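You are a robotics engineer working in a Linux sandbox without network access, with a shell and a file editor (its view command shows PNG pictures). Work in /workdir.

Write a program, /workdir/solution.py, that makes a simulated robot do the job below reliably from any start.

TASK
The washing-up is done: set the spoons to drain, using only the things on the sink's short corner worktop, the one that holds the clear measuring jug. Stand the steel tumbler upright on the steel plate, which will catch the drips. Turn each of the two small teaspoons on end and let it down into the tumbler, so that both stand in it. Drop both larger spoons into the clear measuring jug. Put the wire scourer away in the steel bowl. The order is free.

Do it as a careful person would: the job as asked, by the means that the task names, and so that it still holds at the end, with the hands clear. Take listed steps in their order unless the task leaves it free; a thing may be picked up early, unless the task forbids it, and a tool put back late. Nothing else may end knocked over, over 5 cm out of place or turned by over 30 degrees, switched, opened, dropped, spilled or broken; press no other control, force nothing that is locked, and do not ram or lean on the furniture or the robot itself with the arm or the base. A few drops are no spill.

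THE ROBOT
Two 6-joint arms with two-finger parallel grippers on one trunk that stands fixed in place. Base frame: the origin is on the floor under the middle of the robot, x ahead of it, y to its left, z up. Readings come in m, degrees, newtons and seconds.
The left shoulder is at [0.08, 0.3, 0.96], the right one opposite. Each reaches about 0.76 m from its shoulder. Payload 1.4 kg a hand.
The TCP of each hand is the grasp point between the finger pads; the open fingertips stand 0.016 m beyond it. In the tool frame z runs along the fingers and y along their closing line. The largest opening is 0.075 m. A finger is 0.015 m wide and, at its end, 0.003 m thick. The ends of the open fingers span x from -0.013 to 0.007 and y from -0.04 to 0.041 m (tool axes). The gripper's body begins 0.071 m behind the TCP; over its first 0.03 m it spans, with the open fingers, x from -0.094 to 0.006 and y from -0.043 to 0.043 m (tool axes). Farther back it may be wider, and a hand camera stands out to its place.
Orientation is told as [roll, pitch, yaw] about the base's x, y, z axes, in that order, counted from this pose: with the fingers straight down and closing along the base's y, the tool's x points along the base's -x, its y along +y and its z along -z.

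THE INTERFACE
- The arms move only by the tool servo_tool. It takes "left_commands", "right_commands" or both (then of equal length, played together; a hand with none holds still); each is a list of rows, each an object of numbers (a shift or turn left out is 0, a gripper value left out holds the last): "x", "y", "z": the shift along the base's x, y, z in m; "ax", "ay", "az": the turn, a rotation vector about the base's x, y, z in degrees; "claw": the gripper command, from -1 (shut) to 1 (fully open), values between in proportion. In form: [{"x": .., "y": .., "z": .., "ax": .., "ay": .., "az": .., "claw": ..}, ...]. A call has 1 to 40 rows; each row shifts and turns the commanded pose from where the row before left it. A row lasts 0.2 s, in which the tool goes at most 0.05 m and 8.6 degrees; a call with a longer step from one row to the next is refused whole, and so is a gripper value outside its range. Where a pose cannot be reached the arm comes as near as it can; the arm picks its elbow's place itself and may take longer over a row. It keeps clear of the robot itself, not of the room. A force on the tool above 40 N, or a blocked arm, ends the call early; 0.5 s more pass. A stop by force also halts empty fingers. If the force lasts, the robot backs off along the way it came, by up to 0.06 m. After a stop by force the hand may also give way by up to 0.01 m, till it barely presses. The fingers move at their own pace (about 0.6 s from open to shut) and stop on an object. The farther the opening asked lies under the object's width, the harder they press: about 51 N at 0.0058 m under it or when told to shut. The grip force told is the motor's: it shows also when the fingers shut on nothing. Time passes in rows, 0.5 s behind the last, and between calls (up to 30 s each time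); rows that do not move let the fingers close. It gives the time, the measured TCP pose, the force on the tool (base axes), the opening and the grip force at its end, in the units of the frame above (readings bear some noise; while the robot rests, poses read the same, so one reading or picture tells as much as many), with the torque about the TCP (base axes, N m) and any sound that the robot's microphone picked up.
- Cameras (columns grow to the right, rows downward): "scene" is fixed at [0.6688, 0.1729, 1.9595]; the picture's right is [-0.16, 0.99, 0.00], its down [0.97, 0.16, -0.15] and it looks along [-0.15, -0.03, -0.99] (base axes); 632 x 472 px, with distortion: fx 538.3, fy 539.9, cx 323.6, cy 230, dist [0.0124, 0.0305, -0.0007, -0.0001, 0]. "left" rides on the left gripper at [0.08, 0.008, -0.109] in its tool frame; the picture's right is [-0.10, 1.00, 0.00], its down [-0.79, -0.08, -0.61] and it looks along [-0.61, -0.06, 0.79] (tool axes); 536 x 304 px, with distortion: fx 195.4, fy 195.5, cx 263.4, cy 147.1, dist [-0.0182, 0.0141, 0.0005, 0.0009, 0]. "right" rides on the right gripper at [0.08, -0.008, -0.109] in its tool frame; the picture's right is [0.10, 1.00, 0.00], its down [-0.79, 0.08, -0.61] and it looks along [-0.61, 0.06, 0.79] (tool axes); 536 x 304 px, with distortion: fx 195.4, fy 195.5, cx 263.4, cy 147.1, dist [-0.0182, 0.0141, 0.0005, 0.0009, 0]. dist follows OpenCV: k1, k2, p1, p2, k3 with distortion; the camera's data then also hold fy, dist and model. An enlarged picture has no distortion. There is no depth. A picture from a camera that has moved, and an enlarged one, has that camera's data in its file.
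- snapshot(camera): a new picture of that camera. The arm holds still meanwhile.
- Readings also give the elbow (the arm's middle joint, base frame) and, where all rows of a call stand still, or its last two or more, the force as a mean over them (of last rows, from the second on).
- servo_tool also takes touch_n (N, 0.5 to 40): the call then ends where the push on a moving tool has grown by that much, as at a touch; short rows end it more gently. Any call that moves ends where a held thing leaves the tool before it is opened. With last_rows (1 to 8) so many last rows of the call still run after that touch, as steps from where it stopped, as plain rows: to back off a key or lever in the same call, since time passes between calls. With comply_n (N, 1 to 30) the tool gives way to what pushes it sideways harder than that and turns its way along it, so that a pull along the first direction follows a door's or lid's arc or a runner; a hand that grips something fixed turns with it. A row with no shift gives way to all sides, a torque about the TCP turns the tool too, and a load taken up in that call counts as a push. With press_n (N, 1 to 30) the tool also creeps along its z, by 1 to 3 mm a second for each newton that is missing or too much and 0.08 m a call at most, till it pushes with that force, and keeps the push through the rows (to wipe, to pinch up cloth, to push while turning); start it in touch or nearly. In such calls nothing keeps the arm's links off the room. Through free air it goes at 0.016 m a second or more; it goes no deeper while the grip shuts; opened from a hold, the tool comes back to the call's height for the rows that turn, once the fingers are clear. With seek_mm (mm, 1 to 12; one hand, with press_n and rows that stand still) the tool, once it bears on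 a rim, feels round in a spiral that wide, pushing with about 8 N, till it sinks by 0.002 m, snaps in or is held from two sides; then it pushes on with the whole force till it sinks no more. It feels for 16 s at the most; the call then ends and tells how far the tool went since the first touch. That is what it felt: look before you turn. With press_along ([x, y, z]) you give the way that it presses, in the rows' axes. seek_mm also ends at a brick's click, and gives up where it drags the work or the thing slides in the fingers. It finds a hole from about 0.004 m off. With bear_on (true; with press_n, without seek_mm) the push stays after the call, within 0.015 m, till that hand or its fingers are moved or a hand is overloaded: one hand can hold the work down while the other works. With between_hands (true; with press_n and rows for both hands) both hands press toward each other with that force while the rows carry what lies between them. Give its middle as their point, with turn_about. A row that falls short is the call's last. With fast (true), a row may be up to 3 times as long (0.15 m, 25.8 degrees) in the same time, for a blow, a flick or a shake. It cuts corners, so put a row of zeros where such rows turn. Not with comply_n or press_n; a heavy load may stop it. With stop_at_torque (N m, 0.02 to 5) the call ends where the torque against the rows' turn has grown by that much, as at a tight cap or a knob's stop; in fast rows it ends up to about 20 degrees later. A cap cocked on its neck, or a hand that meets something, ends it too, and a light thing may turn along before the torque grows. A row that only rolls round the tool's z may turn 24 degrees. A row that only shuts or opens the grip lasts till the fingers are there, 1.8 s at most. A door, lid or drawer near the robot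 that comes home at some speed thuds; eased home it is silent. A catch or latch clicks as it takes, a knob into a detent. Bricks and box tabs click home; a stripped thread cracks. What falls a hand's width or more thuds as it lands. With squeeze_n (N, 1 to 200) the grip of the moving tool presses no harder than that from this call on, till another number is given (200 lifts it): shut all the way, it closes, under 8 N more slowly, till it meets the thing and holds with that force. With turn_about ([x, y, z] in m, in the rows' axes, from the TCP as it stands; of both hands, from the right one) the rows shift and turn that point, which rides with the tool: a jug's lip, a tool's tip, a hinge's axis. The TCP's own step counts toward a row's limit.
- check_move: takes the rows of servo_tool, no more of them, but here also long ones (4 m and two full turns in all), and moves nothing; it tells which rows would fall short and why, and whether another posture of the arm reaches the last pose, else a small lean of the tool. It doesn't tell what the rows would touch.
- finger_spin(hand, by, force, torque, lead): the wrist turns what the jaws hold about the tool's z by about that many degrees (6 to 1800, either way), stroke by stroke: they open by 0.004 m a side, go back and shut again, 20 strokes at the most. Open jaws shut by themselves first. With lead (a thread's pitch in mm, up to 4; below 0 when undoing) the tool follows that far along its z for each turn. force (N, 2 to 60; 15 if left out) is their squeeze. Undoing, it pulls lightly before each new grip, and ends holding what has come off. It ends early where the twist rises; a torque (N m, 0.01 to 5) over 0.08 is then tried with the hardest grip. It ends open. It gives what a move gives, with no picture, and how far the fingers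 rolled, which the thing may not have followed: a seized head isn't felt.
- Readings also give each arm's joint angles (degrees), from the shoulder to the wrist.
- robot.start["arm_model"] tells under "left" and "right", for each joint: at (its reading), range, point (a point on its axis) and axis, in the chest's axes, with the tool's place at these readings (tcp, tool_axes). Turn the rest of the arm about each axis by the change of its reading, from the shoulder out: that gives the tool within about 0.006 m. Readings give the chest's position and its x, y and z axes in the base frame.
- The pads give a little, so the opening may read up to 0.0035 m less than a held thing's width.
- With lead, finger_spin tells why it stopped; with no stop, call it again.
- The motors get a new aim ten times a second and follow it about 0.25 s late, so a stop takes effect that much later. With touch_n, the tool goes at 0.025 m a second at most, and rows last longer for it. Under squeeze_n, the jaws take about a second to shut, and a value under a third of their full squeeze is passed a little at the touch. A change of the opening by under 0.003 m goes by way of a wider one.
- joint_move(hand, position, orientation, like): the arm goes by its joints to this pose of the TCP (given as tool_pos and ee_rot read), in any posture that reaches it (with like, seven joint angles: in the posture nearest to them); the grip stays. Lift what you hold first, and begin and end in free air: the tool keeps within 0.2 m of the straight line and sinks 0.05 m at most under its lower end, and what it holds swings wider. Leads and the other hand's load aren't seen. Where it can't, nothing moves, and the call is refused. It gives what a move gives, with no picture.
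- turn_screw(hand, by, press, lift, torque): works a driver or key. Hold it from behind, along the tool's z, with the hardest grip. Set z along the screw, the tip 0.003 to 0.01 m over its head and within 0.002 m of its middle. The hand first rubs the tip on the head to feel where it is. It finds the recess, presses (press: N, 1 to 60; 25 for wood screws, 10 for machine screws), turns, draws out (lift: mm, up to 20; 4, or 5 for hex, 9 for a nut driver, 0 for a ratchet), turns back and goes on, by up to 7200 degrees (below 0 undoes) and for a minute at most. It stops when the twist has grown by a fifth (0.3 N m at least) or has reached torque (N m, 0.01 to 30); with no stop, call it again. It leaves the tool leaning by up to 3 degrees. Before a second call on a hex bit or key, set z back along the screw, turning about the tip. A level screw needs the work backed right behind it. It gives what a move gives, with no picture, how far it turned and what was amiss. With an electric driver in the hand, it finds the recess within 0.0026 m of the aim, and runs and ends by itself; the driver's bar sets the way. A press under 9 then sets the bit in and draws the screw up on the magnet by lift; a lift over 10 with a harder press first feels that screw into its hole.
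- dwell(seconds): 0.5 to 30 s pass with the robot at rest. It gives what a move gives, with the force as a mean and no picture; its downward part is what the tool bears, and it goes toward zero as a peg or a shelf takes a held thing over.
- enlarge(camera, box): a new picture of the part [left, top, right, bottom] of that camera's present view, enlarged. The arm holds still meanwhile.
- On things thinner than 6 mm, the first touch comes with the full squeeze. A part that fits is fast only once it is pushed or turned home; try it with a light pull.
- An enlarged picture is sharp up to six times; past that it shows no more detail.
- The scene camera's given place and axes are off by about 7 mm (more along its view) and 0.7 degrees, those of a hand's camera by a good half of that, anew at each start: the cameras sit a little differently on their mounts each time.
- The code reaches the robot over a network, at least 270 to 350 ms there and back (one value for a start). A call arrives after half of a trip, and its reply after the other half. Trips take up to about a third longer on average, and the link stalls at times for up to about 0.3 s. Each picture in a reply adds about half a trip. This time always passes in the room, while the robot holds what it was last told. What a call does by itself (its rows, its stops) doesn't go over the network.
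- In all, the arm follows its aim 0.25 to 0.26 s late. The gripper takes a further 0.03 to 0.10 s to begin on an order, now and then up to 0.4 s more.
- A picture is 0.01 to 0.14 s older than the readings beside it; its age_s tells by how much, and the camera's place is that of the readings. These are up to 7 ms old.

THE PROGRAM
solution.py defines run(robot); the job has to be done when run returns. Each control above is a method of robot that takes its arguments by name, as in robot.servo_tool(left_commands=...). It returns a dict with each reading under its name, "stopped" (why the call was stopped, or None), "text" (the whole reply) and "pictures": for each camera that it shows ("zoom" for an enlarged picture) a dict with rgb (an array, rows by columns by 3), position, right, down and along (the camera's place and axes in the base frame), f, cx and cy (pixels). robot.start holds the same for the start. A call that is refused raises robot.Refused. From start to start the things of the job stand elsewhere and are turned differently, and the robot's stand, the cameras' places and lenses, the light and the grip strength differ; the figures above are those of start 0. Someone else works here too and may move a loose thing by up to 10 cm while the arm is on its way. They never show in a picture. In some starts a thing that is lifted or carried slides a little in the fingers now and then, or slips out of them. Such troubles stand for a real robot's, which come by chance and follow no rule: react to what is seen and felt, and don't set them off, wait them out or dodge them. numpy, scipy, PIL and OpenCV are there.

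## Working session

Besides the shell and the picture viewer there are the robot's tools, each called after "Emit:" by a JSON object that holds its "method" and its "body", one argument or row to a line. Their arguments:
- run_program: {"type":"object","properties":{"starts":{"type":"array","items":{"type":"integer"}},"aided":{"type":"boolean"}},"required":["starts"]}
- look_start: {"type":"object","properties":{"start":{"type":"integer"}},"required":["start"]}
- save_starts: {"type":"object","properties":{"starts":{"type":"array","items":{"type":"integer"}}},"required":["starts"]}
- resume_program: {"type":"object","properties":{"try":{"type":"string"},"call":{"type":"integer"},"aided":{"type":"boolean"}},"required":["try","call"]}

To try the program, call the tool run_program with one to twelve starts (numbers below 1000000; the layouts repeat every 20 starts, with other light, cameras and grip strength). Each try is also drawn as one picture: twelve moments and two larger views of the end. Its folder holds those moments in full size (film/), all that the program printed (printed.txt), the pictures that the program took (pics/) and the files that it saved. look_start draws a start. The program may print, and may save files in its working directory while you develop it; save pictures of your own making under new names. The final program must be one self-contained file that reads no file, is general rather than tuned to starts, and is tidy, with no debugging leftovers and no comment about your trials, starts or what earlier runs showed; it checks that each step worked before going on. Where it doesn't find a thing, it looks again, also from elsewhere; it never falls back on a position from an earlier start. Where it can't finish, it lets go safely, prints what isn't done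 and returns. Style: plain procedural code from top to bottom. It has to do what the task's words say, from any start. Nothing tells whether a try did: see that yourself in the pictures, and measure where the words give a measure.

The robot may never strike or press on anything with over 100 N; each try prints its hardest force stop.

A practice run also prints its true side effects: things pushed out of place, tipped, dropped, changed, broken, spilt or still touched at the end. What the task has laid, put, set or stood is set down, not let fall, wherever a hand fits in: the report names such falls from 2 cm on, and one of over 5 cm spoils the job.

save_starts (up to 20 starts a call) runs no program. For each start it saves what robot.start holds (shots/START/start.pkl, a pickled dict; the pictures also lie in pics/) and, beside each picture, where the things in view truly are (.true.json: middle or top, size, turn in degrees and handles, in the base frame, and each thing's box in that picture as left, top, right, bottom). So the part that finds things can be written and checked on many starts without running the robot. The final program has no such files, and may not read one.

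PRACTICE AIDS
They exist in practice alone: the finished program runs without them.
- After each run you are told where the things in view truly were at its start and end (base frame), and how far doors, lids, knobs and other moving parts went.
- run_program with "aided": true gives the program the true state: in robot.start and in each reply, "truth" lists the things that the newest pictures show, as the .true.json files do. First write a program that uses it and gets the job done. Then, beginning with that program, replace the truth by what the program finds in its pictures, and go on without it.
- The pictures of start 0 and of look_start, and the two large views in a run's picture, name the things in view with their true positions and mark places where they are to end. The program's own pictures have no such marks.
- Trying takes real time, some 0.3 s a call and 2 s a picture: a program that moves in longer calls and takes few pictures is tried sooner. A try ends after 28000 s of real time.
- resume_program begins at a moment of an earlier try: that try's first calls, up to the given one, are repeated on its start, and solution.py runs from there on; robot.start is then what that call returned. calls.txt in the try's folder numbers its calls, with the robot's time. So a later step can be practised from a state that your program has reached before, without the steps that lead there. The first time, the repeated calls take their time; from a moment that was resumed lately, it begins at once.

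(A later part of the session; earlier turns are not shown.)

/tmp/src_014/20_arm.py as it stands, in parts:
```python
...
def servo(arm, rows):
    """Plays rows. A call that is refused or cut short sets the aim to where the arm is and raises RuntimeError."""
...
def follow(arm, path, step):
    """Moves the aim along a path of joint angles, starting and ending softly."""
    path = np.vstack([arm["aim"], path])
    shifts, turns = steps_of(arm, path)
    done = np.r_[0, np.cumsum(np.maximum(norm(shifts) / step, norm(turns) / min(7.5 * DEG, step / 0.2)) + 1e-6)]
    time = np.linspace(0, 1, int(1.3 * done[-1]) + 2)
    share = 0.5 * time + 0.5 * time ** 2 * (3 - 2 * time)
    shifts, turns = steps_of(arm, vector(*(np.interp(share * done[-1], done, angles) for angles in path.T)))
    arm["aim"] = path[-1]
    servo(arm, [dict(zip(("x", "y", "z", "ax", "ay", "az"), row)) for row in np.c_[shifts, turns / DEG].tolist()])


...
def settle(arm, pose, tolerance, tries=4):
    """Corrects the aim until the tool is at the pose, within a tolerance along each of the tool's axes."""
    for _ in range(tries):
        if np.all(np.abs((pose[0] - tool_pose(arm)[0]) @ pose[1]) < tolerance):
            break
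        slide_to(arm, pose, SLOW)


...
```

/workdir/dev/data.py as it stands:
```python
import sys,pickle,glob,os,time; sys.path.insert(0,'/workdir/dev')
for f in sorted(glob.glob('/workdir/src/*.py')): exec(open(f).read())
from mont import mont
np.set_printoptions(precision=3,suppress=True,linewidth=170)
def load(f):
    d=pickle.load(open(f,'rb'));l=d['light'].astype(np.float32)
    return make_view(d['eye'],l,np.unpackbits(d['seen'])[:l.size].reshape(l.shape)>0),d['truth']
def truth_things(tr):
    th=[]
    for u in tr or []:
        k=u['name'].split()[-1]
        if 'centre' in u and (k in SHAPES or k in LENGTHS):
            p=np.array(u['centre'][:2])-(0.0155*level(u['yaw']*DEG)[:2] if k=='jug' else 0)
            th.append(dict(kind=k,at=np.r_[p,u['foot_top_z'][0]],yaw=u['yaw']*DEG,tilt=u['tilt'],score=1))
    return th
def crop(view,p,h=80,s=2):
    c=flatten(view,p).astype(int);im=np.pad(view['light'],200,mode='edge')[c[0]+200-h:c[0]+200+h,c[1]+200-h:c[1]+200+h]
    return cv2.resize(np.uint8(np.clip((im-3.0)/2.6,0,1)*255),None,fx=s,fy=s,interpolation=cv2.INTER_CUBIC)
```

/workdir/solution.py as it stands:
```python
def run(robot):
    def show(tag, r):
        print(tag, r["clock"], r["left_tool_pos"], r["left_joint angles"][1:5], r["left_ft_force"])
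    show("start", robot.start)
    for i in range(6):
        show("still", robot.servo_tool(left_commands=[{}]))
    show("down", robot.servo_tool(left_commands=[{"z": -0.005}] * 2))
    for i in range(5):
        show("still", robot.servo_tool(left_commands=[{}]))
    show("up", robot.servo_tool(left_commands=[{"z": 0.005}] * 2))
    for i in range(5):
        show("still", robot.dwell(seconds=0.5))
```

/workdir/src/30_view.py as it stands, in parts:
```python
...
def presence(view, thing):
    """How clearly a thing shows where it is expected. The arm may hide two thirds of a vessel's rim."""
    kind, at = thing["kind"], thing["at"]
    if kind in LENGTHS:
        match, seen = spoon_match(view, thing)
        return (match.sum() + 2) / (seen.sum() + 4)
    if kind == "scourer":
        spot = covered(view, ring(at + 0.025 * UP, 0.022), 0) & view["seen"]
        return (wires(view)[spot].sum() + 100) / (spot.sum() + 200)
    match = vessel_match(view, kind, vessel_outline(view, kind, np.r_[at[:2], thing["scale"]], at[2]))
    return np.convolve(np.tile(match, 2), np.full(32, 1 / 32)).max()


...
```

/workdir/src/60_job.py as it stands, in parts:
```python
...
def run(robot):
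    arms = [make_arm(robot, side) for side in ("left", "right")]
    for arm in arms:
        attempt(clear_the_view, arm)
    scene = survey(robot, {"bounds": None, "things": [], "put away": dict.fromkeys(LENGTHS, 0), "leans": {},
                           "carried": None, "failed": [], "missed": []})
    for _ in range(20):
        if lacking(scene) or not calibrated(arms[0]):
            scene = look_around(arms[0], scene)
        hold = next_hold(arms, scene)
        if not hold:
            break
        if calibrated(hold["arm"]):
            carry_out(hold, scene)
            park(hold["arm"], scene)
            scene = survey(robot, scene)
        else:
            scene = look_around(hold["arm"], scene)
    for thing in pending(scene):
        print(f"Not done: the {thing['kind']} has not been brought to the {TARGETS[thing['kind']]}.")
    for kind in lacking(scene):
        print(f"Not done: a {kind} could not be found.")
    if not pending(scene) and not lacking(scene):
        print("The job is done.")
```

```bash
cd /workdir; sed -n 325,390p src/30_view.py; cat dev/build.py; cat dev/wrap.py | head -120; ls dev; cat /tmp/r6.py
```

```text
def handle_runs_on(view, spoon):
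    """Whether two straight edges go on past the end of the handle, as on a longer spoon."""
    sides, across, along = np.array([-1, 1])[:, None, None], np.arange(0.001, 0.011, CELL)[:, None], np.linspace(0.005, 0.03, 12)
    axes = about(2, spoon["yaw"])
    cells = flatten(view, spoon["at"] + vector(-LENGTHS[spoon["kind"]] / 2 - along, sides * across, 0.005) @ axes.T)
    return agreement(view["edges"], cells, -sides[..., None] * axes[:2, 1]).mean(-1).max(-1).min() > 0.4


def find_spoons(view, bounds, earlier, dropped):
    """The spoons that lie flat, best first: ovals are looked for, then a handle on each.

    The places of earlier spoons are tried as well. A spoon that was dropped may lie face down.
    """
    def merit(spoon):
        return spoon_score(view, spoon) * (spoon["kind"] == "spoon" or not handle_runs_on(view, spoon))

    edges = cv2.resize(view["edges"], None, fx=0.5, fy=0.5, interpolation=cv2.INTER_AREA)
    points, found, spoons = cell_points(view, TOP + 0.01)[::2, ::2], [], []
    for kind, face_down in itertools.product(LENGTHS, {False, dropped}):
        half_axes = np.array([0.16, 0.103]) * LENGTHS[kind] * (0.93 if face_down else 1)
        ovals = [AROUND[::2] * half_axes / CELL / 2 @ about(2, yaw)[:2, :2].T for yaw in np.arange(0, 180, 20) * DEG]
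        values = np.max([sweep(edges, oval, -outward(oval)) for oval in ovals], 0) * on_worktop(bounds, points, -0.04)
        places = [points[index] for index in peaks(values, 12, 5)]
        places += [old["at"] + 0.34 * LENGTHS[kind] * level(old["yaw"]) for old in earlier if old["kind"] == kind]
        found += [fit_spoon(view, kind, place, face_down) for place in places]
    found = [spoon for spoon in found if on_worktop(bounds, spoon["at"], 0.014)]
    while found := [spoon for spoon in found if spoon_score(view, spoon) > LEAST_SCORES[spoon["kind"]]]:
        best = max(found, key=merit)
        if merit(best) == 0:
            break
        spoons.append(best)
        view = dict(view, edges=view["edges"] * ~silhouette(view, best)[..., None])
    return spoons


def things_of(scene, *kinds):
    return [thing for thing in scene["things"] if thing["kind"] in kinds]


def apart_from(scene, thing):
    return dict(scene, things=[other for other in scene["things"] if other is not thing])


def unexplained(view, scene, *spared):
    """The view with the known things blanked out, but for some kinds."""
    masks = [silhouette(view, thing) for thing in scene["things"] if thing["kind"] not in spared]
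    return without(view, np.any(masks, 0)) if masks else view


def lacking(scene):
    """The kinds of which a thing is neither seen nor known to be put away."""
    return [kind for kind in LEAST_SCORES
            if len(things_of(scene, kind)) + scene["put away"].get(kind, 0) < (2 if kind in LENGTHS else 1)]


def find_things(view, scene, earlier):
    """Adds the things that a top view shows and the scene lacks."""
    bounds = scene["bounds"]
    for kind in [kind for kind in SHAPES if kind in lacking(scene)]:
        rest = unexplained(view, scene, *{"scourer": ("plate", "bowl"), "tumbler": ("plate",)}.get(kind, ()))
        thing = (find_scourer(rest, bounds) if kind == "scourer" else find_bowl(rest, bounds) if kind == "bowl"
                 else find_vessel(rest, bounds, kind))
        if thing["score"] > LEAST_SCORES[kind]:
            scene["things"].append(thing)
import sys,glob
parts=[open(f).read().strip('\n') for f in sorted(glob.glob('/workdir/src/*.py'))]
for f in sys.argv[1:]: parts.append(open(f'/workdir/dev/{f}.py').read())
open('/workdir/solution.py','w').write('\n\n\n'.join(parts)+'\n')
import pickle,traceback,time as _time
np.set_printoptions(precision=4,suppress=True,linewidth=170)
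LOG=[]
OUT=[None]
def say(*a):
    print(*a,file=OUT[0],flush=True)
class Proxy:
    def __init__(s,robot):
        s.robot=robot;s.start=robot.start;s.Refused=robot.Refused;s.last=robot.start;s.n=0;s.known={};s.busy=None;s.truth=robot.start.get('truth')
    def __getattr__(s,name):
        def call(**kw):
            r=getattr(s.robot,name)(**kw);s.n+=1
            if 'clock' in r: s.last=r
            if r.get('truth'):
                s.truth=r['truth']
                for u in s.truth:
                    k=u['name'].split()[-1]
                    if 'centre' in u and (k in SHAPES or k in LENGTHS):
                        c=np.array(u['centre']);old=s.known.setdefault(k,[])
                        hand=min(norm(np.array(s.last[a+'_tool_pos'])-c) for a in('left','right'))
                        if not any(norm(c-o)<0.012 for o in old):
                            if len(old)>=(2 if k in LENGTHS else 1) and (hand>0.1 or k!=s.busy): say('MOVED',k,mm(c),'tilt',u['tilt'],'from',mm(min(old,key=lambda o:norm(c-o))),'hand',round(hand,3),'n',s.n,'t',s.last['clock'])
                            old.append(c)
            for k in r:
                if ('leant' in k or 'out of reach' in k) and k not in s.known: s.known[k]=1;say('STOP',s.n,k,r[k])
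            if r.get('stopped'): say('STOP',s.n,r['stopped'],'|',r['text'][:300])
            elif name=='servo_tool' and (r.get('sound') or 'thud' in r['text']): say('TEXT',s.n,r.get('sound'),r['text'][-200:])
            LOG.append((name,kw,r))
            return r
        return call
def wrapped(body):
    def go(robot):
        OUT[0]=open('out.txt','w');P=Proxy(robot);LOG.append(('start',{},robot.start))
        try: body(P)
        except Exception: say(traceback.format_exc());print(traceback.format_exc()[-600:])
        pickle.dump(LOG,open('log.pkl','wb'))
    return go
def mm(v): return np.round(np.asarray(v)*1000,1)
def dg(v): return np.round(np.asarray(v)/DEG,2)
brief.sh
build.py
cal.pkl
data
data.py
e1.py
e2.py
e3.py
e4.py
e5.py
e6.py
finals.py
kin.py
kin2.py
lag.py
loc.py
mkdata.py
mont.py
mv.py
mv2.py
replay.py
show.py
t_17.py
t_all.py
t_arm.py
t_cal.py
t_det.py
t_fit.py
t_h2.py
t_hand.py
t_jug.py
t_lean.py
t_lean2.py
t_low.py
t_match.py
t_mos.py
t_moved.py
t_plan.py
t_pres.py
t_s12.py
t_s2.py
t_sco.py
t_shape.py
t_sp.py
t_sp2.py
t_st.py
t_tp.py
t_tum.py
t_ves.py
tl.py
wrap.py
x_sync.py
exec(open('dev/data.py').read())
def sp(v,t):
    m,se=spoon_match(v,t);return [(m.sum()+2)/(se.sum()+4),(np.abs(m).sum()+2)/(se.sum()+4)]
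def sc(v,t):
    spot=covered(v,ring(t['at']+0.025*UP,0.022),0)&v['seen']
    return [(wires(v)[spot].sum()+100)/(spot.sum()+200),(norm(v['edges'])[spot].sum()+100)/(spot.sum()+200),v['light'][spot].mean()-np.percentile(v['light'][v['seen']&covered(v,ring(t['at'],0.15),0)],30)]
R={'sp':[],'sc':[]}
for f in sorted(glob.glob('/tmp/pres_*.pkl')):
  for n,r,d,t in pickle.load(open(f,'rb')):
    l=d['light'].astype(np.float32);v=make_view(d['eye'],l,np.unpackbits(d['seen'])[:l.size].reshape(l.shape)>0)
    if t['kind'] in LENGTHS:
        a=sp(v,t);b=[sp(v,dict(t,at=t['at']+o*level(t['yaw']+an))) for o,an in((0.012,1.57),(0.03,-1.57),(0.03,0),(0.03,3.14))]
        R['sp'].append(np.r_[a,np.ravel(b)])
        if a[0]<0.25 or a[1]<0.45: print(f[-7:-4],n,t['kind'],np.round(a,2),np.round(b,2).tolist())
    else:
        a=sc(v,t);b=[sc(v,dict(t,at=t['at']+0.07*level(reach+1.57*s))) for s in(1,-1) for reach in [bearing(t['at']-d['eye'])]]
        R['sc'].append(np.r_[a,np.ravel(b)]);print(f[-7:-4],n,t['kind'],np.round(a,2),np.round(b,2).tolist())
for k in R: print(k);print(np.nanpercentile(R[k],[2,10,50,90,98],axis=0).round(2))
```

```bash
cd /workdir; cp -r src /tmp/src_backup_015; python3 - <<'E'
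import re
p='src/20_arm.py';s=open(p).read()
old='''    """Moves the aim along a path of joint angles, starting and ending softly."""'''
new='''    """Moves the aim along a path of joint angles, starting and ending softly. A stretched arm is left to settle."""'''
assert old in s;s=s.replace(old,new)
old='''    servo(arm, [dict(zip(("x", "y", "z", "ax", "ay", "az"), row)) for row in np.c_[shifts, turns / DEG].tolist()])
'''
new='''    rows = [dict(zip(("x", "y", "z", "ax", "ay", "az"), row)) for row in np.c_[shifts, turns / DEG].tolist()]
    servo(arm, rows + [{}] * (6 if path[-1, 2] < 45 * DEG else 0))
'''
assert old in s;s=s.replace(old,new)
open(p,'w').write(s)

p='src/30_view.py';s=open(p).read()
old='''    """How clearly a thing shows where it is expected. The arm may hide two thirds of a vessel's rim."""'''
new='''    """How clearly a thing shows where it is expected.

    A spoon may mirror the dark gripper, and the arm may hide two thirds of a vessel's rim.
    """'''
assert old in s;s=s.replace(old,new)
old='''        return (match.sum() + 2) / (seen.sum() + 4)
'''
new='''        return (max(match.sum(), np.abs(match).sum() - 0.27 * seen.sum()) + 2) / (seen.sum() + 4)
'''
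assert old in s;s=s.replace(old,new)
open(p,'w').write(s)
p='src/60_job.py';s=open(p).read()
assert 'range(20)' in s;s=s.replace('range(20)','range(30)')
open(p,'w').write(s)
E
export OMP_NUM_THREADS=1 OPENBLAS_NUM_THREADS=1; cat dev/data.py; cat dev/e6.py; cat dev/brief.sh; python3 /tmp/r6.py | tail -60
```

```text
import sys,pickle,glob,os,time; sys.path.insert(0,'/workdir/dev')
for f in sorted(glob.glob('/workdir/src/*.py')): exec(open(f).read())
from mont import mont
np.set_printoptions(precision=3,suppress=True,linewidth=170)
def load(f):
    d=pickle.load(open(f,'rb'));l=d['light'].astype(np.float32)
    return make_view(d['eye'],l,np.unpackbits(d['seen'])[:l.size].reshape(l.shape)>0),d['truth']
def truth_things(tr):
    th=[]
    for u in tr or []:
        k=u['name'].split()[-1]
        if 'centre' in u and (k in SHAPES or k in LENGTHS):
            p=np.array(u['centre'][:2])-(0.0155*level(u['yaw']*DEG)[:2] if k=='jug' else 0)
            th.append(dict(kind=k,at=np.r_[p,u['foot_top_z'][0]],yaw=u['yaw']*DEG,tilt=u['tilt'],score=1))
    return th
def crop(view,p,h=80,s=2):
    c=flatten(view,p).astype(int);im=np.pad(view['light'],200,mode='edge')[c[0]+200-h:c[0]+200+h,c[1]+200-h:c[1]+200+h]
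    return cv2.resize(np.uint8(np.clip((im-3.0)/2.6,0,1)*255),None,fx=s,fy=s,interpolation=cv2.INTER_CUBIC)
def _wrap(name,after=None,before=None):
    f=globals()[name]
    def g(*a,**k):
        if before: before(*a,**k)
        r=f(*a,**k)
        if after: after(r,*a,**k)
        return r
    g.__name__=name;globals()[name]=g
ST={}
def _n(): return f"n{ST['robot'].n} t{ST['robot'].last['clock']}"
def _print(*a): say('PRINT',*a,_n());_builtin_print(*a)
_builtin_print=print
def say(*a): _builtin_print(*a,file=OUT[0],flush=True)
print=_print
def _pres(r,view,thing):
    x=''
    if thing['kind'] in LENGTHS: x=f" seen {spoon_match(view,thing)[1].sum():.0f}"
    say(f"   presence {thing['kind']} {r:.2f}{x}",_n())
_wrap('presence',_pres)
_wrap('change_in',lambda r,v,e,ves: say(f"   change {ves['kind']} {r*1e6:.0f}"))
def _survey(r,robot,before,views=()):
    say('SURVEY',' '.join(f"{t['kind'][:3]}{np.round(t['at'][:2]*1000).astype(int).tolist()}{t['score']:.2f}"+'d'*bool(t.get('face_down')) for t in r['things']),r['put away'],{k:round(v/DEG) for k,v in r['leans'].items()},_n())
    if 'view' in before: say('   changes',[(t['kind'],round(1e6*_change(r['view'],before['view'],t))) for t in things_of(r,'jug','tumbler')])
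_change=lambda v,e,ves: np.sum(norm(v["edges"]-e["edges"])[covered(v,ring(ves["at"]+SHAPES[ves['kind']][2]*UP,SHAPES[ves['kind']][1]))]>0.6)*1e-6
_wrap('survey',_survey)
_wrap('look_around',lambda r,arm,scene: say('LOOKED',arm['side'],len(arm['sightings']),dg(arm['errors'][:7]),len(scene['things']),len(r['things']),_n()))
def _co(h,scene):
    ST['hold']=h
    ST['robot'].busy=h['thing']['kind']
    say('HOLD',h['thing']['kind'],h['arm']['side'],f"cost {h['cost']:.1f}/{h['total']:.1f} beta {h['pitch']/DEG:.0f} end {h['end']} lever {norm(lower_end(h)):.3f} width {h['width']:.4f}",'RELAY'*(h['target'] is None),_n())
_wrap('carry_out',None,_co)
_wrap('settle',lambda r,arm,pose,*a: say('   settle',mm((tool_pose(arm)[0]-pose[0])@pose[1]),'dz',mm(tool_pose(arm)[0][2]-pose[0][2]),'w',arm['opening'],'F',ST['robot'].last[arm['side']+'_ft_force'],_n()))
_wrap('set_opening',lambda r,arm,o: say('   opening',round(o,4),'->',arm['opening'],_n()))
def _slide(r,arm,pose,step):
    if 'low' in ST: ST['low'].append(f"{(tool_pose(arm)[0][2]-pose[0][2])*1e3:.0f}/{held_up(arm)*1e3:.0f}")
_wrap('slide_to',_slide)
def _inhand(tag):
    h=ST['hold'];k=h['thing']['kind'];tr=ST['robot'].truth;p,R=tool_pose(h['arm']);pts=p+h['load']@R.T
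    if not tr or not h['target']: return ''
    c=[u for u in tr if u['name'].split()[-1]==k and 'centre' in u];u=min(c,key=lambda u:norm(np.array(u['centre'])-p))
    tg=[u for u in tr if u['name'].split()[-1]==h['target']['kind'] and 'centre' in u]
    if not tg: return ''
    tg=tg[0];tc=np.array(tg['centre'])-(0.0155*level(tg['yaw']*DEG) if h['target']['kind']=='jug' else 0)
    mid=(pts[0]+pts[len(pts)//2-1]+pts[len(pts)//2]+pts[-1])/4 if k in LENGTHS else pts[1:].mean(0)
    d=np.array(u['centre'])-mid;d[:2]-=(tc-h['target']['at'])[:2]
    return f" {tag} off {np.round(d*1e3)} low {(u['foot_top_z'][0]-pts[:,2].min())*1e3:.0f} tilt {u['tilt']}"+(f"/{np.arcsin(abs(unit(pts[0]-pts[len(pts)//2-1])[2]))/DEG:.0f}" if k in LENGTHS else '')
def _lower0(arm,end): ST['low']=[];ST['in']=_inhand('entry')
def _lower(r,arm,end):
    p,R=tool_pose(arm);say('LOWER',' '.join(ST.pop('low')),'err',np.round((p-end[0])*1e3),f"gap {((p+ST['hold']['load']@R.T)[:,2].min()-TOP)*1e3:.0f}",ST['in'],_n())
_wrap('lower',_lower,_lower0)
_run=run
def body(robot):
    ST['robot']=robot;_run(robot)
run=wrapped(body)
#!/bin/bash
# compact log: presences on one line
for d in "$@"; do echo "== $d"; python3 - "$d" <<'PY'
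import sys,re
line=''
for l in open(sys.argv[1]+'/out.txt'):
    w=l.split()
    if not w: continue
    if w[0]=='presence': line+=f" {w[1][:3]}:{w[2]}"+(f"/{w[4]}" if w[3]=='seen' else '')
    elif w[0]=='opening':
        if w[1]=='0': line+=f" grip {w[3]}"
    elif w[0] in('change','changes'): line+=' '+''.join(w[1:]) if w[0]=='changes' else ''
    elif w[0]=='settle':
        m=re.search(r'\[(.*?)\]',l);v=[float(x) for x in m.group(1).split()]
        if max(map(abs,v))>5.5: line+=f" E{v}"
    elif w[0] in('HOLD','SURVEY','LOOKED','PRINT','MOVED','STOP','Traceback','LOWER'):
        if w[0]=='SURVEY': l='S '+' '.join(re.sub(r'\[.*?\]',' ',l[7:l.index('{')]).split())
        if line: print('     ',line);line=''
        print(l.strip()[:200])
print(line)
PY
done
107 60 scourer [0.55 0.54 0.37] [[0.13, 0.37, -0.24], [0.05, 0.35, 0.95]]
107 62 scourer [0.43 0.53 0.3 ] [[0.14, 0.35, -0.16], [0.06, 0.29, 1.05]]
108 333 scourer [0.19 0.55 0.11] [[0.03, 0.14, 0.38], [0.03, 0.17, 0.47]]
108 336 scourer [0.13 0.56 0.1 ] [[0.02, 0.13, 0.44], [0.02, 0.17, 0.52]]
108 338 scourer [0.02 0.51 0.07] [[0.03, 0.1, 0.57], [0.03, 0.15, 0.69]]
108 354 scourer [0.63 0.54 0.3 ] [[0.04, 0.27, 0.01], [0.04, 0.26, 0.63]]
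108 356 scourer [0.6  0.53 0.25] [[0.04, 0.27, 0.02], [0.05, 0.24, 0.78]]
108 358 scourer [0.58 0.54 0.21] [[0.05, 0.26, 0.05], [0.05, 0.21, 0.91]]
108 360 scourer [0.5  0.53 0.16] [[0.06, 0.25, 0.11], [0.06, 0.13, 1.06]]
110 123 spoon [-0.1  0.3] [[0.03, 0.23], [-0.07, 0.41], [-0.05, 0.33], [0.05, 0.27]]
110 289 scourer [0.38 0.47 0.24] [[0.04, 0.26, 0.01], [0.04, 0.3, 0.18]]
110 291 scourer [0.41 0.46 0.19] [[0.05, 0.25, -0.01], [0.05, 0.3, 0.23]]
110 293 scourer [0.42 0.48 0.13] [[0.06, 0.25, -0.02], [0.06, 0.31, 0.29]]
110 295 scourer [0.39 0.49 0.06] [[0.06, 0.25, 0.02], [0.07, 0.32, 0.44]]
111 123 spoon [0.06 0.22] [[0.1, 0.21], [0.08, 0.2], [0.04, 0.24], [-0.02, 0.18]]
111 265 scourer [0.25 0.45 0.38] [[0.04, 0.2, 0.11], [0.04, 0.14, 1.28]]
111 267 scourer [0.3  0.46 0.33] [[0.05, 0.21, 0.08], [0.05, 0.14, 1.4]]
111 270 scourer [0.31 0.48 0.23] [[0.06, 0.22, 0.06], [0.05, 0.13, 1.45]]
111 272 scourer [0.33 0.49 0.19] [[0.07, 0.23, 0.03], [0.06, 0.13, 1.49]]
113 40 scourer [0.64 0.54 0.55] [[0.06, 0.29, 0.05], [0.07, 0.32, 1.17]]
113 42 scourer [0.07 0.37 0.19] [[0.08, 0.34, 0.07], [0.07, 0.32, 1.11]]
113 58 scourer [0.64 0.54 0.44] [[0.08, 0.47, 0.41], [0.16, 0.4, 0.02]]
113 60 scourer [0.66 0.55 0.41] [[0.07, 0.45, 0.45], [0.16, 0.41, 0.06]]
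113 62 scourer [0.7  0.55 0.33] [[0.08, 0.45, 0.43], [0.18, 0.42, 0.03]]
113 64 scourer [0.67 0.55 0.3 ] [[0.13, 0.43, 0.25], [0.17, 0.43, 0.04]]
114 34 scourer [0.45 0.47 0.54] [[0.04, 0.22, 0.09], [0.05, 0.29, 0.16]]
114 36 scourer [0.44 0.48 0.52] [[0.05, 0.21, 0.1], [0.05, 0.28, 0.19]]
114 39 scourer [0.45 0.5  0.47] [[0.06, 0.22, 0.12], [0.07, 0.32, 0.27]]
114 41 scourer [0.49 0.49 0.4 ] [[0.07, 0.19, 0.12], [0.06, 0.31, 0.35]]
114 135 spoon [-0.01  0.49] [[-0.11, 0.29], [0.18, 0.28], [-0.1, 0.27], [-0.16, 0.33]]
114 154 spoon [-0.34  0.56] [[-0.03, 0.34], [0.01, 0.26], [-0.08, 0.28], [-0.14, 0.34]]
114 236 teaspoon [-0.21  0.52] [[0.1, 0.33], [0.09, 0.28], [0.1, 0.45], [-0.13, 0.49]]
114 253 teaspoon [0.04 0.6 ] [[0.02, 0.33], [0.08, 0.29], [0.06, 0.5], [-0.17, 0.49]]
114 255 teaspoon [-0.13  0.52] [[0.04, 0.33], [0.07, 0.34], [0.04, 0.44], [-0.18, 0.52]]
114 292 teaspoon [-0.2   0.56] [[-0.13, 0.42], [-0.03, 0.27], [-0.22, 0.39], [-0.1, 0.39]]
114 309 teaspoon [-0.19  0.6 ] [[-0.12, 0.35], [-0.02, 0.24], [-0.13, 0.35], [-0.12, 0.36]]
114 311 teaspoon [-0.19  0.61] [[-0.09, 0.37], [-0.02, 0.26], [-0.17, 0.36], [-0.13, 0.4]]
118 54 scourer [0.05 0.37 0.36] [[0.07, 0.35, 0.36], [0.03, 0.21, 0.49]]
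118 67 scourer [0.25 0.42 0.48] [[0.04, 0.37, 0.09], [0.04, 0.24, 0.75]]
118 69 scourer [0.23 0.42 0.47] [[0.07, 0.39, 0.16], [0.05, 0.24, 0.93]]
118 71 scourer [0.2  0.42 0.44] [[0.07, 0.4, 0.26], [0.06, 0.18, 1.1]]
118 73 scourer [0.19 0.42 0.37] [[0.05, 0.38, 0.28], [0.07, 0.13, 1.13]]
119 211 spoon [0.27 0.41] [[-0.02, 0.24], [0.04, 0.14], [-0.06, 0.27], [0.01, 0.35]]
119 213 spoon [0.29 0.43] [[0.03, 0.27], [0.05, 0.15], [-0.02, 0.26], [-0.02, 0.33]]
119 250 scourer [0.37 0.53 0.31] [[0.04, 0.18, 0.18], [0.04, 0.18, 0.39]]
119 252 scourer [0.32 0.55 0.23] [[0.04, 0.17, 0.26], [0.04, 0.23, 0.47]]
119 254 scourer [0.28 0.55 0.17] [[0.04, 0.16, 0.34], [0.04, 0.26, 0.6]]
119 256 scourer [0.2  0.58 0.15] [[0.04, 0.13, 0.48], [0.04, 0.27, 0.93]]
sp
[[-0.18  0.44 -0.18  0.22 -0.07  0.17 -0.07  0.25 -0.14  0.26]
 [ 0.3   0.52 -0.14  0.25 -0.04  0.19  0.09  0.31 -0.01  0.29]
 [ 0.61  0.68 -0.05  0.31  0.02  0.23  0.26  0.44  0.13  0.35]
 [ 0.78  0.79  0.1   0.38  0.1   0.28  0.66  0.7   0.38  0.51]
 [ 0.82  0.83  0.17  0.41  0.14  0.31  0.74  0.75  0.46  0.56]]
sc
[[ 0.05  0.34  0.07  0.03  0.13 -0.24  0.03  0.12  0.02]
 [ 0.14  0.42  0.12  0.04  0.17 -0.09  0.04  0.13  0.05]
 [ 0.33  0.51  0.25  0.06  0.27  0.09  0.05  0.24  0.64]
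 [ 0.61  0.55  0.44  0.11  0.43  0.41  0.07  0.37  1.11]
 [ 0.66  0.57  0.53  0.31  0.46  0.47  0.17  0.43  1.44]]
```

```bash
cd /workdir; python3 dev/build.py wrap e6; python3 -c "import ast;ast.parse(open('solution.py').read())"; df -h /workdir | tail -1; du -sh runs
```

```text
/dev/vda        252G  9.3G   72G  12% /
6.9G	runs
```

Emit:
{"method": "run_program", "body": {
  "starts": [130,131,132,133,134,135,136,137,138,139]
}}

```text
start 130: the program ran to its end; ended at 672 s after 356 calls; force stops 0; side effects: none; picture: runs/017_start130/film.png
truly, at the start (base frame, m): steel tumbler middle [0.383, 0.415, 0.866], turned 131.0 degrees; steel dinner plate middle [0.723, 0.389, 0.83], turned 66.0 degrees; teaspoon middle [0.498, 0.314, 0.827], turned 179.0 degrees; tumbler top [0.383, 0.415, 0.824], turned 131.0 degrees; teaspoon middle [0.45, 0.23, 0.827], turned 0.0 degrees; spoon middle [0.453, 0.152, 0.829], turned -7.0 degrees; measuring jug middle [0.773, 0.137, 0.892], turned -94.0 degrees; spoon middle [0.423, 0.039, 0.829], turned -178.0 degrees; steel scourer middle [0.367, -0.081, 0.837], turned 149.0 degrees; used steel bowl middle [0.654, -0.085, 0.845], turned -173.0 degrees; sink unit cupboard door middle [0.374, 0.218, 0.47], turned to 0.0 degrees (shut 0.0, open 94.0)
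truly, at the end (base frame, m): steel tumbler middle [0.728, 0.39, 0.87], turned 120.0 degrees; steel dinner plate middle [0.723, 0.389, 0.83], turned 66.0 degrees; teaspoon middle [0.744, 0.391, 0.891], turned -176.0 degrees; tumbler top [0.728, 0.39, 0.828], turned 120.0 degrees; teaspoon middle [0.735, 0.391, 0.891], turned 6.0 degrees; spoon middle [0.781, 0.149, 0.905], turned 25.0 degrees; measuring jug middle [0.773, 0.137, 0.892], turned -94.0 degrees; spoon middle [0.796, 0.146, 0.91], turned 171.0 degrees; steel scourer middle [0.663, -0.082, 0.841], turned 133.0 degrees; used steel bowl middle [0.654, -0.085, 0.845], turned -173.0 degrees
truly, parts that move: sink unit cupboard door turns from 0 (shut) to 94 (open) degrees: 0 at the start, 0 to 0 on the way, 0 at the end; tap spout turns from 0 (shut) to 60 (open) degrees: 0 at the start, 0 to 0 on the way, 0 at the end; tap lever turns from 0 (shut) to 40 (open) degrees: 0 at the start, 0 to 0 on the way, 0 at the end
take: the spoon no longer shows where it was
take: the fingers did not close on the spoon as meant
The job is done.

start 131: the program ran to its end; ended at 608 s after 304 calls; force stops 0; side effects: none; picture: runs/017_start131/film.png
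truly, at the start (base frame, m): steel tumbler middle [0.506, 0.458, 0.866], turned -57.0 degrees; steel dinner plate middle [0.735, 0.412, 0.83], turned 20.0 degrees; teaspoon middle [0.45, 0.36, 0.827], turned 0.0 degrees; tumbler top [0.506, 0.458, 0.824], turned -57.0 degrees; teaspoon middle [0.469, 0.297, 0.827], turned 11.0 degrees; spoon middle [0.458, 0.196, 0.829], turned 159.0 degrees; measuring jug middle [0.699, 0.19, 0.892], turned 5.0 degrees; spoon middle [0.4, 0.076, 0.829], turned -179.0 degrees; steel scourer middle [0.477, -0.043, 0.837], turned -47.0 degrees; used steel bowl middle [0.696, 0.0, 0.845], turned -41.0 degrees; sink unit cupboard door middle [0.374, 0.268, 0.47], turned to 0.0 degrees (shut 0.0, open 94.0)
truly, at the end (base frame, m): steel tumbler middle [0.738, 0.415, 0.87], turned -66.0 degrees; steel dinner plate middle [0.735, 0.412, 0.83], turned 20.0 degrees; teaspoon middle [0.756, 0.418, 0.895], turned 10.0 degrees; tumbler top [0.738, 0.415, 0.828], turned -66.0 degrees; teaspoon middle [0.744, 0.417, 0.891], turned 5.0 degrees; spoon middle [0.706, 0.182, 0.91], turned 169.0 degrees; measuring jug middle [0.699, 0.19, 0.892], turned 5.0 degrees; spoon middle [0.693, 0.182, 0.905], turned 156.0 degrees; steel scourer middle [0.714, -0.009, 0.848], turned -36.0 degrees; used steel bowl middle [0.696, 0.0, 0.845], turned -41.0 degrees
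truly, parts that move: sink unit cupboard door turns from 0 (shut) to 94 (open) degrees: 0 at the start, 0 to 0 on the way, 0 at the end; tap spout turns from 0 (shut) to 60 (open) degrees: 0 at the start, 0 to 0 on the way, 0 at the end
take: the scourer no longer shows where it was
The job is done.

start 132: the program ran to its end; ended at 671 s after 336 calls; force stops 0; side effects: none; picture: runs/017_start132/film.png
truly, at the start (base frame, m): steel tumbler middle [0.493, 0.417, 0.866], turned -177.0 degrees; steel dinner plate middle [0.682, 0.424, 0.83], turned -82.0 degrees; teaspoon middle [0.425, 0.34, 0.827], turned -172.0 degrees; teaspoon middle [0.4, 0.28, 0.827], turned 0.0 degrees; spoon middle [0.428, 0.23, 0.829], turned 0.0 degrees; measuring jug middle [0.773, 0.178, 0.892], turned -160.0 degrees; spoon middle [0.375, 0.092, 0.829], turned 138.0 degrees; steel scourer middle [0.432, -0.035, 0.837], turned -90.0 degrees; used steel bowl middle [0.586, 0.122, 0.845], turned -92.0 degrees; tap spout middle [0.747, -0.36, 1.092], turned to 0.0 degrees (shut 0.0, open 60.0); plug middle [0.819, -0.207, 0.836], turned -90.0 degrees
truly, at the end (base frame, m): steel tumbler middle [0.684, 0.422, 0.87], turned 177.0 degrees; steel dinner plate middle [0.682, 0.424, 0.83], turned -82.0 degrees; teaspoon middle [0.704, 0.423, 0.896], turned -171.0 degrees; tumbler top [0.684, 0.422, 0.828], turned 177.0 degrees; teaspoon middle [0.707, 0.43, 0.893], turned -19.0 degrees; spoon middle [0.798, 0.182, 0.907], turned -8.0 degrees; measuring jug middle [0.773, 0.178, 0.892], turned -160.0 degrees; spoon middle [0.789, 0.185, 0.908], turned 160.0 degrees; steel scourer middle [0.588, 0.122, 0.841], turned -66.0 degrees; used steel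 bowl middle [0.586, 0.122, 0.845], turned -92.0 degrees
truly, parts that move: tap spout turns from 0 (shut) to 60 (open) degrees: 0 at the start, 0 to 0 on the way, 0 at the end
take: the tumbler no longer shows where it was
put: the left arm stopped: stopped in row 9 (left hand): the held thing left the tool; the commanded pose is now the measured one
put: the left arm stopped: stopped in row 1 (left hand): the held thing left the tool; the commanded pose is now the measured one
The job is done.

start 133: the program ran to its end; ended at 526 s after 263 calls; force stops 0; side effects: none; picture: runs/017_start133/film.png
truly, at the start (base frame, m): steel tumbler middle [0.478, 0.547, 0.866], turned -46.0 degrees; steel dinner plate middle [0.657, 0.544, 0.83], turned 88.0 degrees; teaspoon middle [0.325, 0.565, 0.827], turned -163.0 degrees; teaspoon middle [0.376, 0.376, 0.827], turned -13.0 degrees; spoon middle [0.501, 0.296, 0.829], turned 170.0 degrees; measuring jug middle [0.781, 0.28, 0.892], turned -34.0 degrees; spoon middle [0.361, 0.164, 0.829], turned 165.0 degrees; steel scourer middle [0.418, 0.04, 0.837], turned -94.0 degrees; used steel bowl middle [0.566, 0.15, 0.845], turned -63.0 degrees
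truly, at the end (base frame, m): steel tumbler middle [0.658, 0.542, 0.87], turned -54.0 degrees; steel dinner plate middle [0.657, 0.544, 0.83], turned 88.0 degrees; teaspoon middle [0.667, 0.548, 0.891], turned -153.0 degrees; teaspoon middle [0.677, 0.551, 0.894], turned 17.0 degrees; spoon middle [0.792, 0.285, 0.91], turned 176.0 degrees; measuring jug middle [0.781, 0.28, 0.892], turned -34.0 degrees; spoon middle [0.779, 0.289, 0.904], turned -167.0 degrees; steel scourer middle [0.568, 0.149, 0.841], turned -73.0 degrees; used steel bowl middle [0.566, 0.15, 0.845], turned -63.0 degrees
truly, parts that move: tap spout turns from 0 (shut) to 60 (open) degrees: 0 at the start, 0 to 0 on the way, 0 at the end
The job is done.

start 134: the program ran to its end; ended at 552 s after 278 calls; force stops 0; side effects: none; picture: runs/017_start134/film.png
truly, at the start (base frame, m): steel tumbler middle [0.396, 0.511, 0.866], turned 48.0 degrees; steel dinner plate middle [0.786, 0.432, 0.83], turned 69.0 degrees; teaspoon middle [0.357, 0.382, 0.827], turned -157.0 degrees; tumbler top [0.396, 0.511, 0.824], turned 48.0 degrees; teaspoon middle [0.376, 0.301, 0.827], turned 5.0 degrees; spoon middle [0.428, 0.23, 0.829], turned 0.0 degrees; measuring jug middle [0.693, 0.161, 0.892], turned 2.0 degrees; spoon middle [0.406, 0.157, 0.829], turned -178.0 degrees; steel scourer middle [0.446, 0.047, 0.837], turned -166.0 degrees; used steel bowl middle [0.621, -0.008, 0.845], turned -17.0 degrees; tap spout middle [0.747, -0.36, 1.092], turned to 0.0 degrees (shut 0.0, open 60.0); sink unit cupboard door middle [0.324, 0.268, 0.47], turned to 0.0 degrees (shut 0.0, open 94.0); plug middle [0.819, -0.273, 0.836], turned -90.0 degrees; tap lever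 middle [0.825, -0.42, 0.892], turned to 0.0 degrees (shut 0.0, open 40.0)
truly, at the end (base frame, m): steel tumbler middle [0.748, 0.421, 0.87], turned -33.0 degrees; steel dinner plate middle [0.786, 0.432, 0.83], turned 69.0 degrees; teaspoon middle [0.764, 0.423, 0.891], turned -169.0 degrees; teaspoon middle [0.757, 0.415, 0.891], turned -3.0 degrees; spoon middle [0.685, 0.161, 0.905], turned -49.0 degrees; measuring jug middle [0.693, 0.161, 0.892], turned 2.0 degrees; spoon middle [0.692, 0.152, 0.906], turned 166.0 degrees; steel scourer middle [0.631, -0.009, 0.841], turned -169.0 degrees; used steel bowl middle [0.621, -0.008, 0.845], turned -17.0 degrees
truly, parts that move: tap spout turns from 0 (shut) to 60 (open) degrees: 0 at the start, 0 to 0 on the way, 0 at the end; sink unit cupboard door turns from 0 (shut) to 94 (open) degrees: 0 at the start, 0 to 0 on the way, 0 at the end; tap lever turns from 0 (shut) to 40 (open) degrees: 0 at the start, 0 to 0 on the way, 0 at the end
take: the scourer no longer shows where it was
The job is done.

start 135: the program ran to its end; ended at 603 s after 311 calls; force stops 0; side effects: none; picture: runs/017_start135/film.png
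truly, at the start (base frame, m): steel tumbler middle [0.405, 0.538, 0.866], turned 126.0 degrees; steel dinner plate middle [0.734, 0.476, 0.83], turned 100.0 degrees; teaspoon middle [0.259, 0.475, 0.827], turned -61.0 degrees; tumbler top [0.405, 0.538, 0.824], turned 126.0 degrees; teaspoon middle [0.35, 0.33, 0.827], turned 0.0 degrees; spoon middle [0.378, 0.28, 0.829], turned 0.0 degrees; measuring jug middle [0.58, 0.251, 0.892], turned -171.0 degrees; spoon middle [0.32, 0.162, 0.829], turned 12.0 degrees; steel scourer middle [0.335, 0.032, 0.837], turned 27.0 degrees; used steel bowl middle [0.549, 0.074, 0.845], turned -115.0 degrees; tap spout middle [0.697, -0.31, 1.092], turned to 0.0 degrees (shut 0.0, open 60.0); tap lever middle [0.775, -0.37, 0.892], turned to 0.0 degrees (shut 0.0, open 40.0); plug middle [0.769, -0.165, 0.836], turned -90.0 degrees
truly, at the end (base frame, m): steel tumbler middle [0.73, 0.475, 0.87], turned 101.0 degrees; steel dinner plate middle [0.734, 0.476, 0.83], turned 100.0 degrees; teaspoon middle [0.749, 0.478, 0.895], turned 21.0 degrees; tumbler top [0.73, 0.475, 0.828], turned 101.0 degrees; teaspoon middle [0.737, 0.477, 0.891], turned 19.0 degrees; spoon middle [0.596, 0.245, 0.905], turned -19.0 degrees; measuring jug middle [0.58, 0.251, 0.892], turned -170.0 degrees; spoon middle [0.604, 0.261, 0.903], turned 2.0 degrees; steel scourer middle [0.547, 0.075, 0.841], turned 46.0 degrees; used steel bowl middle [0.549, 0.074, 0.845], turned -115.0 degrees
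truly, parts that move: tap spout turns from 0 (shut) to 60 (open) degrees: 0 at the start, 0 to 0 on the way, 0 at the end; tap lever turns from 0 (shut) to 40 (open) degrees: 0 at the start, 0 to 0 on the way, 0 at the end
take: the tumbler no longer shows where it was
The job is done.

start 136: the program ran to its end; ended at 583 s after 283 calls; force stops 0; side effects: none; picture: runs/017_start136/film.png
truly, at the start (base frame, m): steel tumbler middle [0.472, 0.446, 0.866], turned 0.0 degrees; steel dinner plate middle [0.669, 0.375, 0.83], turned -95.0 degrees; teaspoon middle [0.39, 0.352, 0.827], turned -85.0 degrees; tumbler top [0.472, 0.446, 0.824], turned 0.0 degrees; teaspoon middle [0.45, 0.23, 0.827], turned 0.0 degrees; spoon middle [0.466, 0.159, 0.829], turned -13.0 degrees; measuring jug middle [0.706, 0.107, 0.892], turned -147.0 degrees; spoon middle [0.434, 0.063, 0.829], turned -3.0 degrees; steel scourer middle [0.517, -0.036, 0.837], turned 72.0 degrees; used steel bowl middle [0.692, -0.081, 0.845], turned 171.0 degrees; sink unit cupboard door middle [0.374, 0.218, 0.47], turned to 0.0 degrees (shut 0.0, open 94.0)
truly, at the end (base frame, m): steel tumbler middle [0.671, 0.375, 0.87], turned -43.0 degrees; steel dinner plate middle [0.669, 0.375, 0.83], turned -95.0 degrees; teaspoon middle [0.677, 0.374, 0.892], turned 14.0 degrees; tumbler top [0.671, 0.375, 0.828], turned -43.0 degrees; teaspoon middle [0.69, 0.376, 0.893], turned 11.0 degrees; spoon middle [0.793, 0.126, 0.904], turned -16.0 degrees; measuring jug middle [0.778, 0.121, 0.892], turned -146.0 degrees; spoon middle [0.748, 0.129, 0.916], turned 132.0 degrees; steel scourer middle [0.709, -0.073, 0.847], turned 64.0 degrees; used steel bowl middle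 [0.692, -0.081, 0.845], turned 171.0 degrees
truly, parts that move: sink unit cupboard door turns from 0 (shut) to 94 (open) degrees: 0 at the start, 0 to 0 on the way, 0 at the end; tap spout turns from 0 (shut) to 60 (open) degrees: 0 at the start, 0 to 0 on the way, 0 at the end
The job is done.

start 137: the program ran to its end; ended at 669 s after 336 calls; force stops 0; side effects: none; picture: runs/017_start137/film.png
truly, at the start (base frame, m): steel tumbler middle [0.505, 0.391, 0.866], turned -177.0 degrees; steel dinner plate middle [0.784, 0.38, 0.83], turned 151.0 degrees; teaspoon middle [0.4, 0.416, 0.827], turned -118.0 degrees; tumbler top [0.505, 0.391, 0.824], turned -177.0 degrees; teaspoon middle [0.472, 0.248, 0.827], turned -177.0 degrees; spoon middle [0.478, 0.18, 0.829], turned 0.0 degrees; measuring jug middle [0.768, 0.123, 0.892], turned -178.0 degrees; spoon middle [0.416, 0.096, 0.829], turned -169.0 degrees; steel scourer middle [0.491, -0.053, 0.837], turned 117.0 degrees; used steel bowl middle [0.634, -0.062, 0.845], turned -6.0 degrees; sink unit cupboard door middle [0.374, 0.218, 0.47], turned to 0.0 degrees (shut 0.0, open 94.0)
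truly, at the end (base frame, m): steel tumbler middle [0.759, 0.378, 0.87], turned -161.0 degrees; steel dinner plate middle [0.784, 0.38, 0.83], turned 151.0 degrees; teaspoon middle [0.772, 0.379, 0.892], turned -173.0 degrees; tumbler top [0.759, 0.378, 0.828], turned -161.0 degrees; teaspoon middle [0.777, 0.38, 0.892], turned -172.0 degrees; spoon middle [0.744, 0.143, 0.918], turned 146.0 degrees; measuring jug middle [0.768, 0.123, 0.892], turned -179.0 degrees; spoon middle [0.783, 0.099, 0.91], turned 90.0 degrees; steel scourer middle [0.643, -0.056, 0.841], turned 116.0 degrees; used steel bowl middle [0.634, -0.061, 0.845], turned -4.0 degrees
truly, parts that move: sink unit cupboard door turns from 0 (shut) to 94 (open) degrees: 0 at the start, 0 to 0 on the way, 0 at the end; tap spout turns from 0 (shut) to 60 (open) degrees: 0 at the start, 0 to 0 on the way, 0 at the end
The job is done.

start 138: the program ran to its end; ended at 720 s after 345 calls; force stops 0; side effects: none; picture: runs/017_start138/film.png
truly, at the start (base frame, m): steel tumbler middle [0.491, 0.43, 0.866], turned -171.0 degrees; steel dinner plate middle [0.721, 0.387, 0.83], turned -145.0 degrees; teaspoon middle [0.462, 0.314, 0.827], turned -159.0 degrees; tumbler top [0.491, 0.43, 0.824], turned -171.0 degrees; teaspoon middle [0.45, 0.23, 0.827], turned 0.0 degrees; spoon middle [0.478, 0.18, 0.829], turned 0.0 degrees; measuring jug middle [0.805, 0.123, 0.892], turned -111.0 degrees; spoon middle [0.42, 0.004, 0.829], turned 1.0 degrees; steel scourer middle [0.445, -0.088, 0.837], turned 56.0 degrees; used steel bowl middle [0.617, -0.05, 0.845], turned -116.0 degrees; sink unit cupboard door middle [0.374, 0.218, 0.47], turned to 0.0 degrees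 (shut 0.0, open 94.0)
truly, at the end (base frame, m): steel tumbler middle [0.722, 0.386, 0.87], turned 169.0 degrees; steel dinner plate middle [0.721, 0.387, 0.83], turned -145.0 degrees; teaspoon middle [0.732, 0.376, 0.89], turned 168.0 degrees; tumbler top [0.722, 0.386, 0.828], turned 169.0 degrees; teaspoon middle [0.735, 0.389, 0.892], turned 1.0 degrees; spoon middle [0.8, 0.139, 0.902], turned 163.0 degrees; measuring jug middle [0.805, 0.123, 0.892], turned -111.0 degrees; spoon middle [0.806, 0.122, 0.905], turned -174.0 degrees; steel scourer middle [0.626, -0.044, 0.841], turned 67.0 degrees; used steel bowl middle [0.617, -0.05, 0.845], turned -116.0 degrees
truly, parts that move: sink unit cupboard door turns from 0 (shut) to 94 (open) degrees: 0 at the start, 0 to 0 on the way, 0 at the end; tap spout turns from 0 (shut) to 60 (open) degrees: 0 at the start, 0 to 0 on the way, 0 at the end
take: the fingers did not close on the scourer as meant
The job is done.

start 139: the program ran to its end; ended at 547 s after 275 calls; force stops 0; side effects: none; picture: runs/017_start139/film.png
truly, at the start (base frame, m): steel tumbler middle [0.502, 0.507, 0.866], turned 87.0 degrees; steel dinner plate middle [0.737, 0.373, 0.83], turned 87.0 degrees; teaspoon middle [0.485, 0.405, 0.827], turned 166.0 degrees; tumbler top [0.502, 0.507, 0.824], turned 87.0 degrees; teaspoon middle [0.435, 0.286, 0.827], turned 6.0 degrees; spoon middle [0.478, 0.23, 0.829], turned 0.0 degrees; measuring jug middle [0.705, 0.19, 0.892], turned 0.0 degrees; spoon middle [0.487, 0.151, 0.829], turned 175.0 degrees; steel scourer middle [0.51, 0.049, 0.837], turned -99.0 degrees; used steel bowl middle [0.718, 0.025, 0.845], turned 61.0 degrees; sink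 unit cupboard door middle [0.374, 0.268, 0.47], turned to 0.0 degrees (shut 0.0, open 94.0)
truly, at the end (base frame, m): steel tumbler middle [0.743, 0.373, 0.87], turned 19.0 degrees; steel dinner plate middle [0.737, 0.373, 0.83], turned 87.0 degrees; teaspoon middle [0.753, 0.375, 0.891], turned -172.0 degrees; tumbler top [0.743, 0.373, 0.828], turned 19.0 degrees; teaspoon middle [0.764, 0.375, 0.893], turned 10.0 degrees; spoon middle [0.744, 0.163, 0.905], turned -22.0 degrees; measuring jug middle [0.751, 0.159, 0.892], turned 1.0 degrees; spoon middle [0.739, 0.145, 0.905], turned 153.0 degrees; steel scourer middle [0.51, 0.049, 0.837], turned -99.0 degrees; used steel bowl middle [0.718, 0.025, 0.845], turned 61.0 degrees
truly, parts that move: sink unit cupboard door turns from 0 (shut) to 94 (open) degrees: 0 at the start, 0 to 0 on the way, 0 at the end; tap spout turns from 0 (shut) to 60 (open) degrees: 0 at the start, 0 to 0 on the way, 0 at the end
Not done: the scourer has not been brought to the bowl.
```

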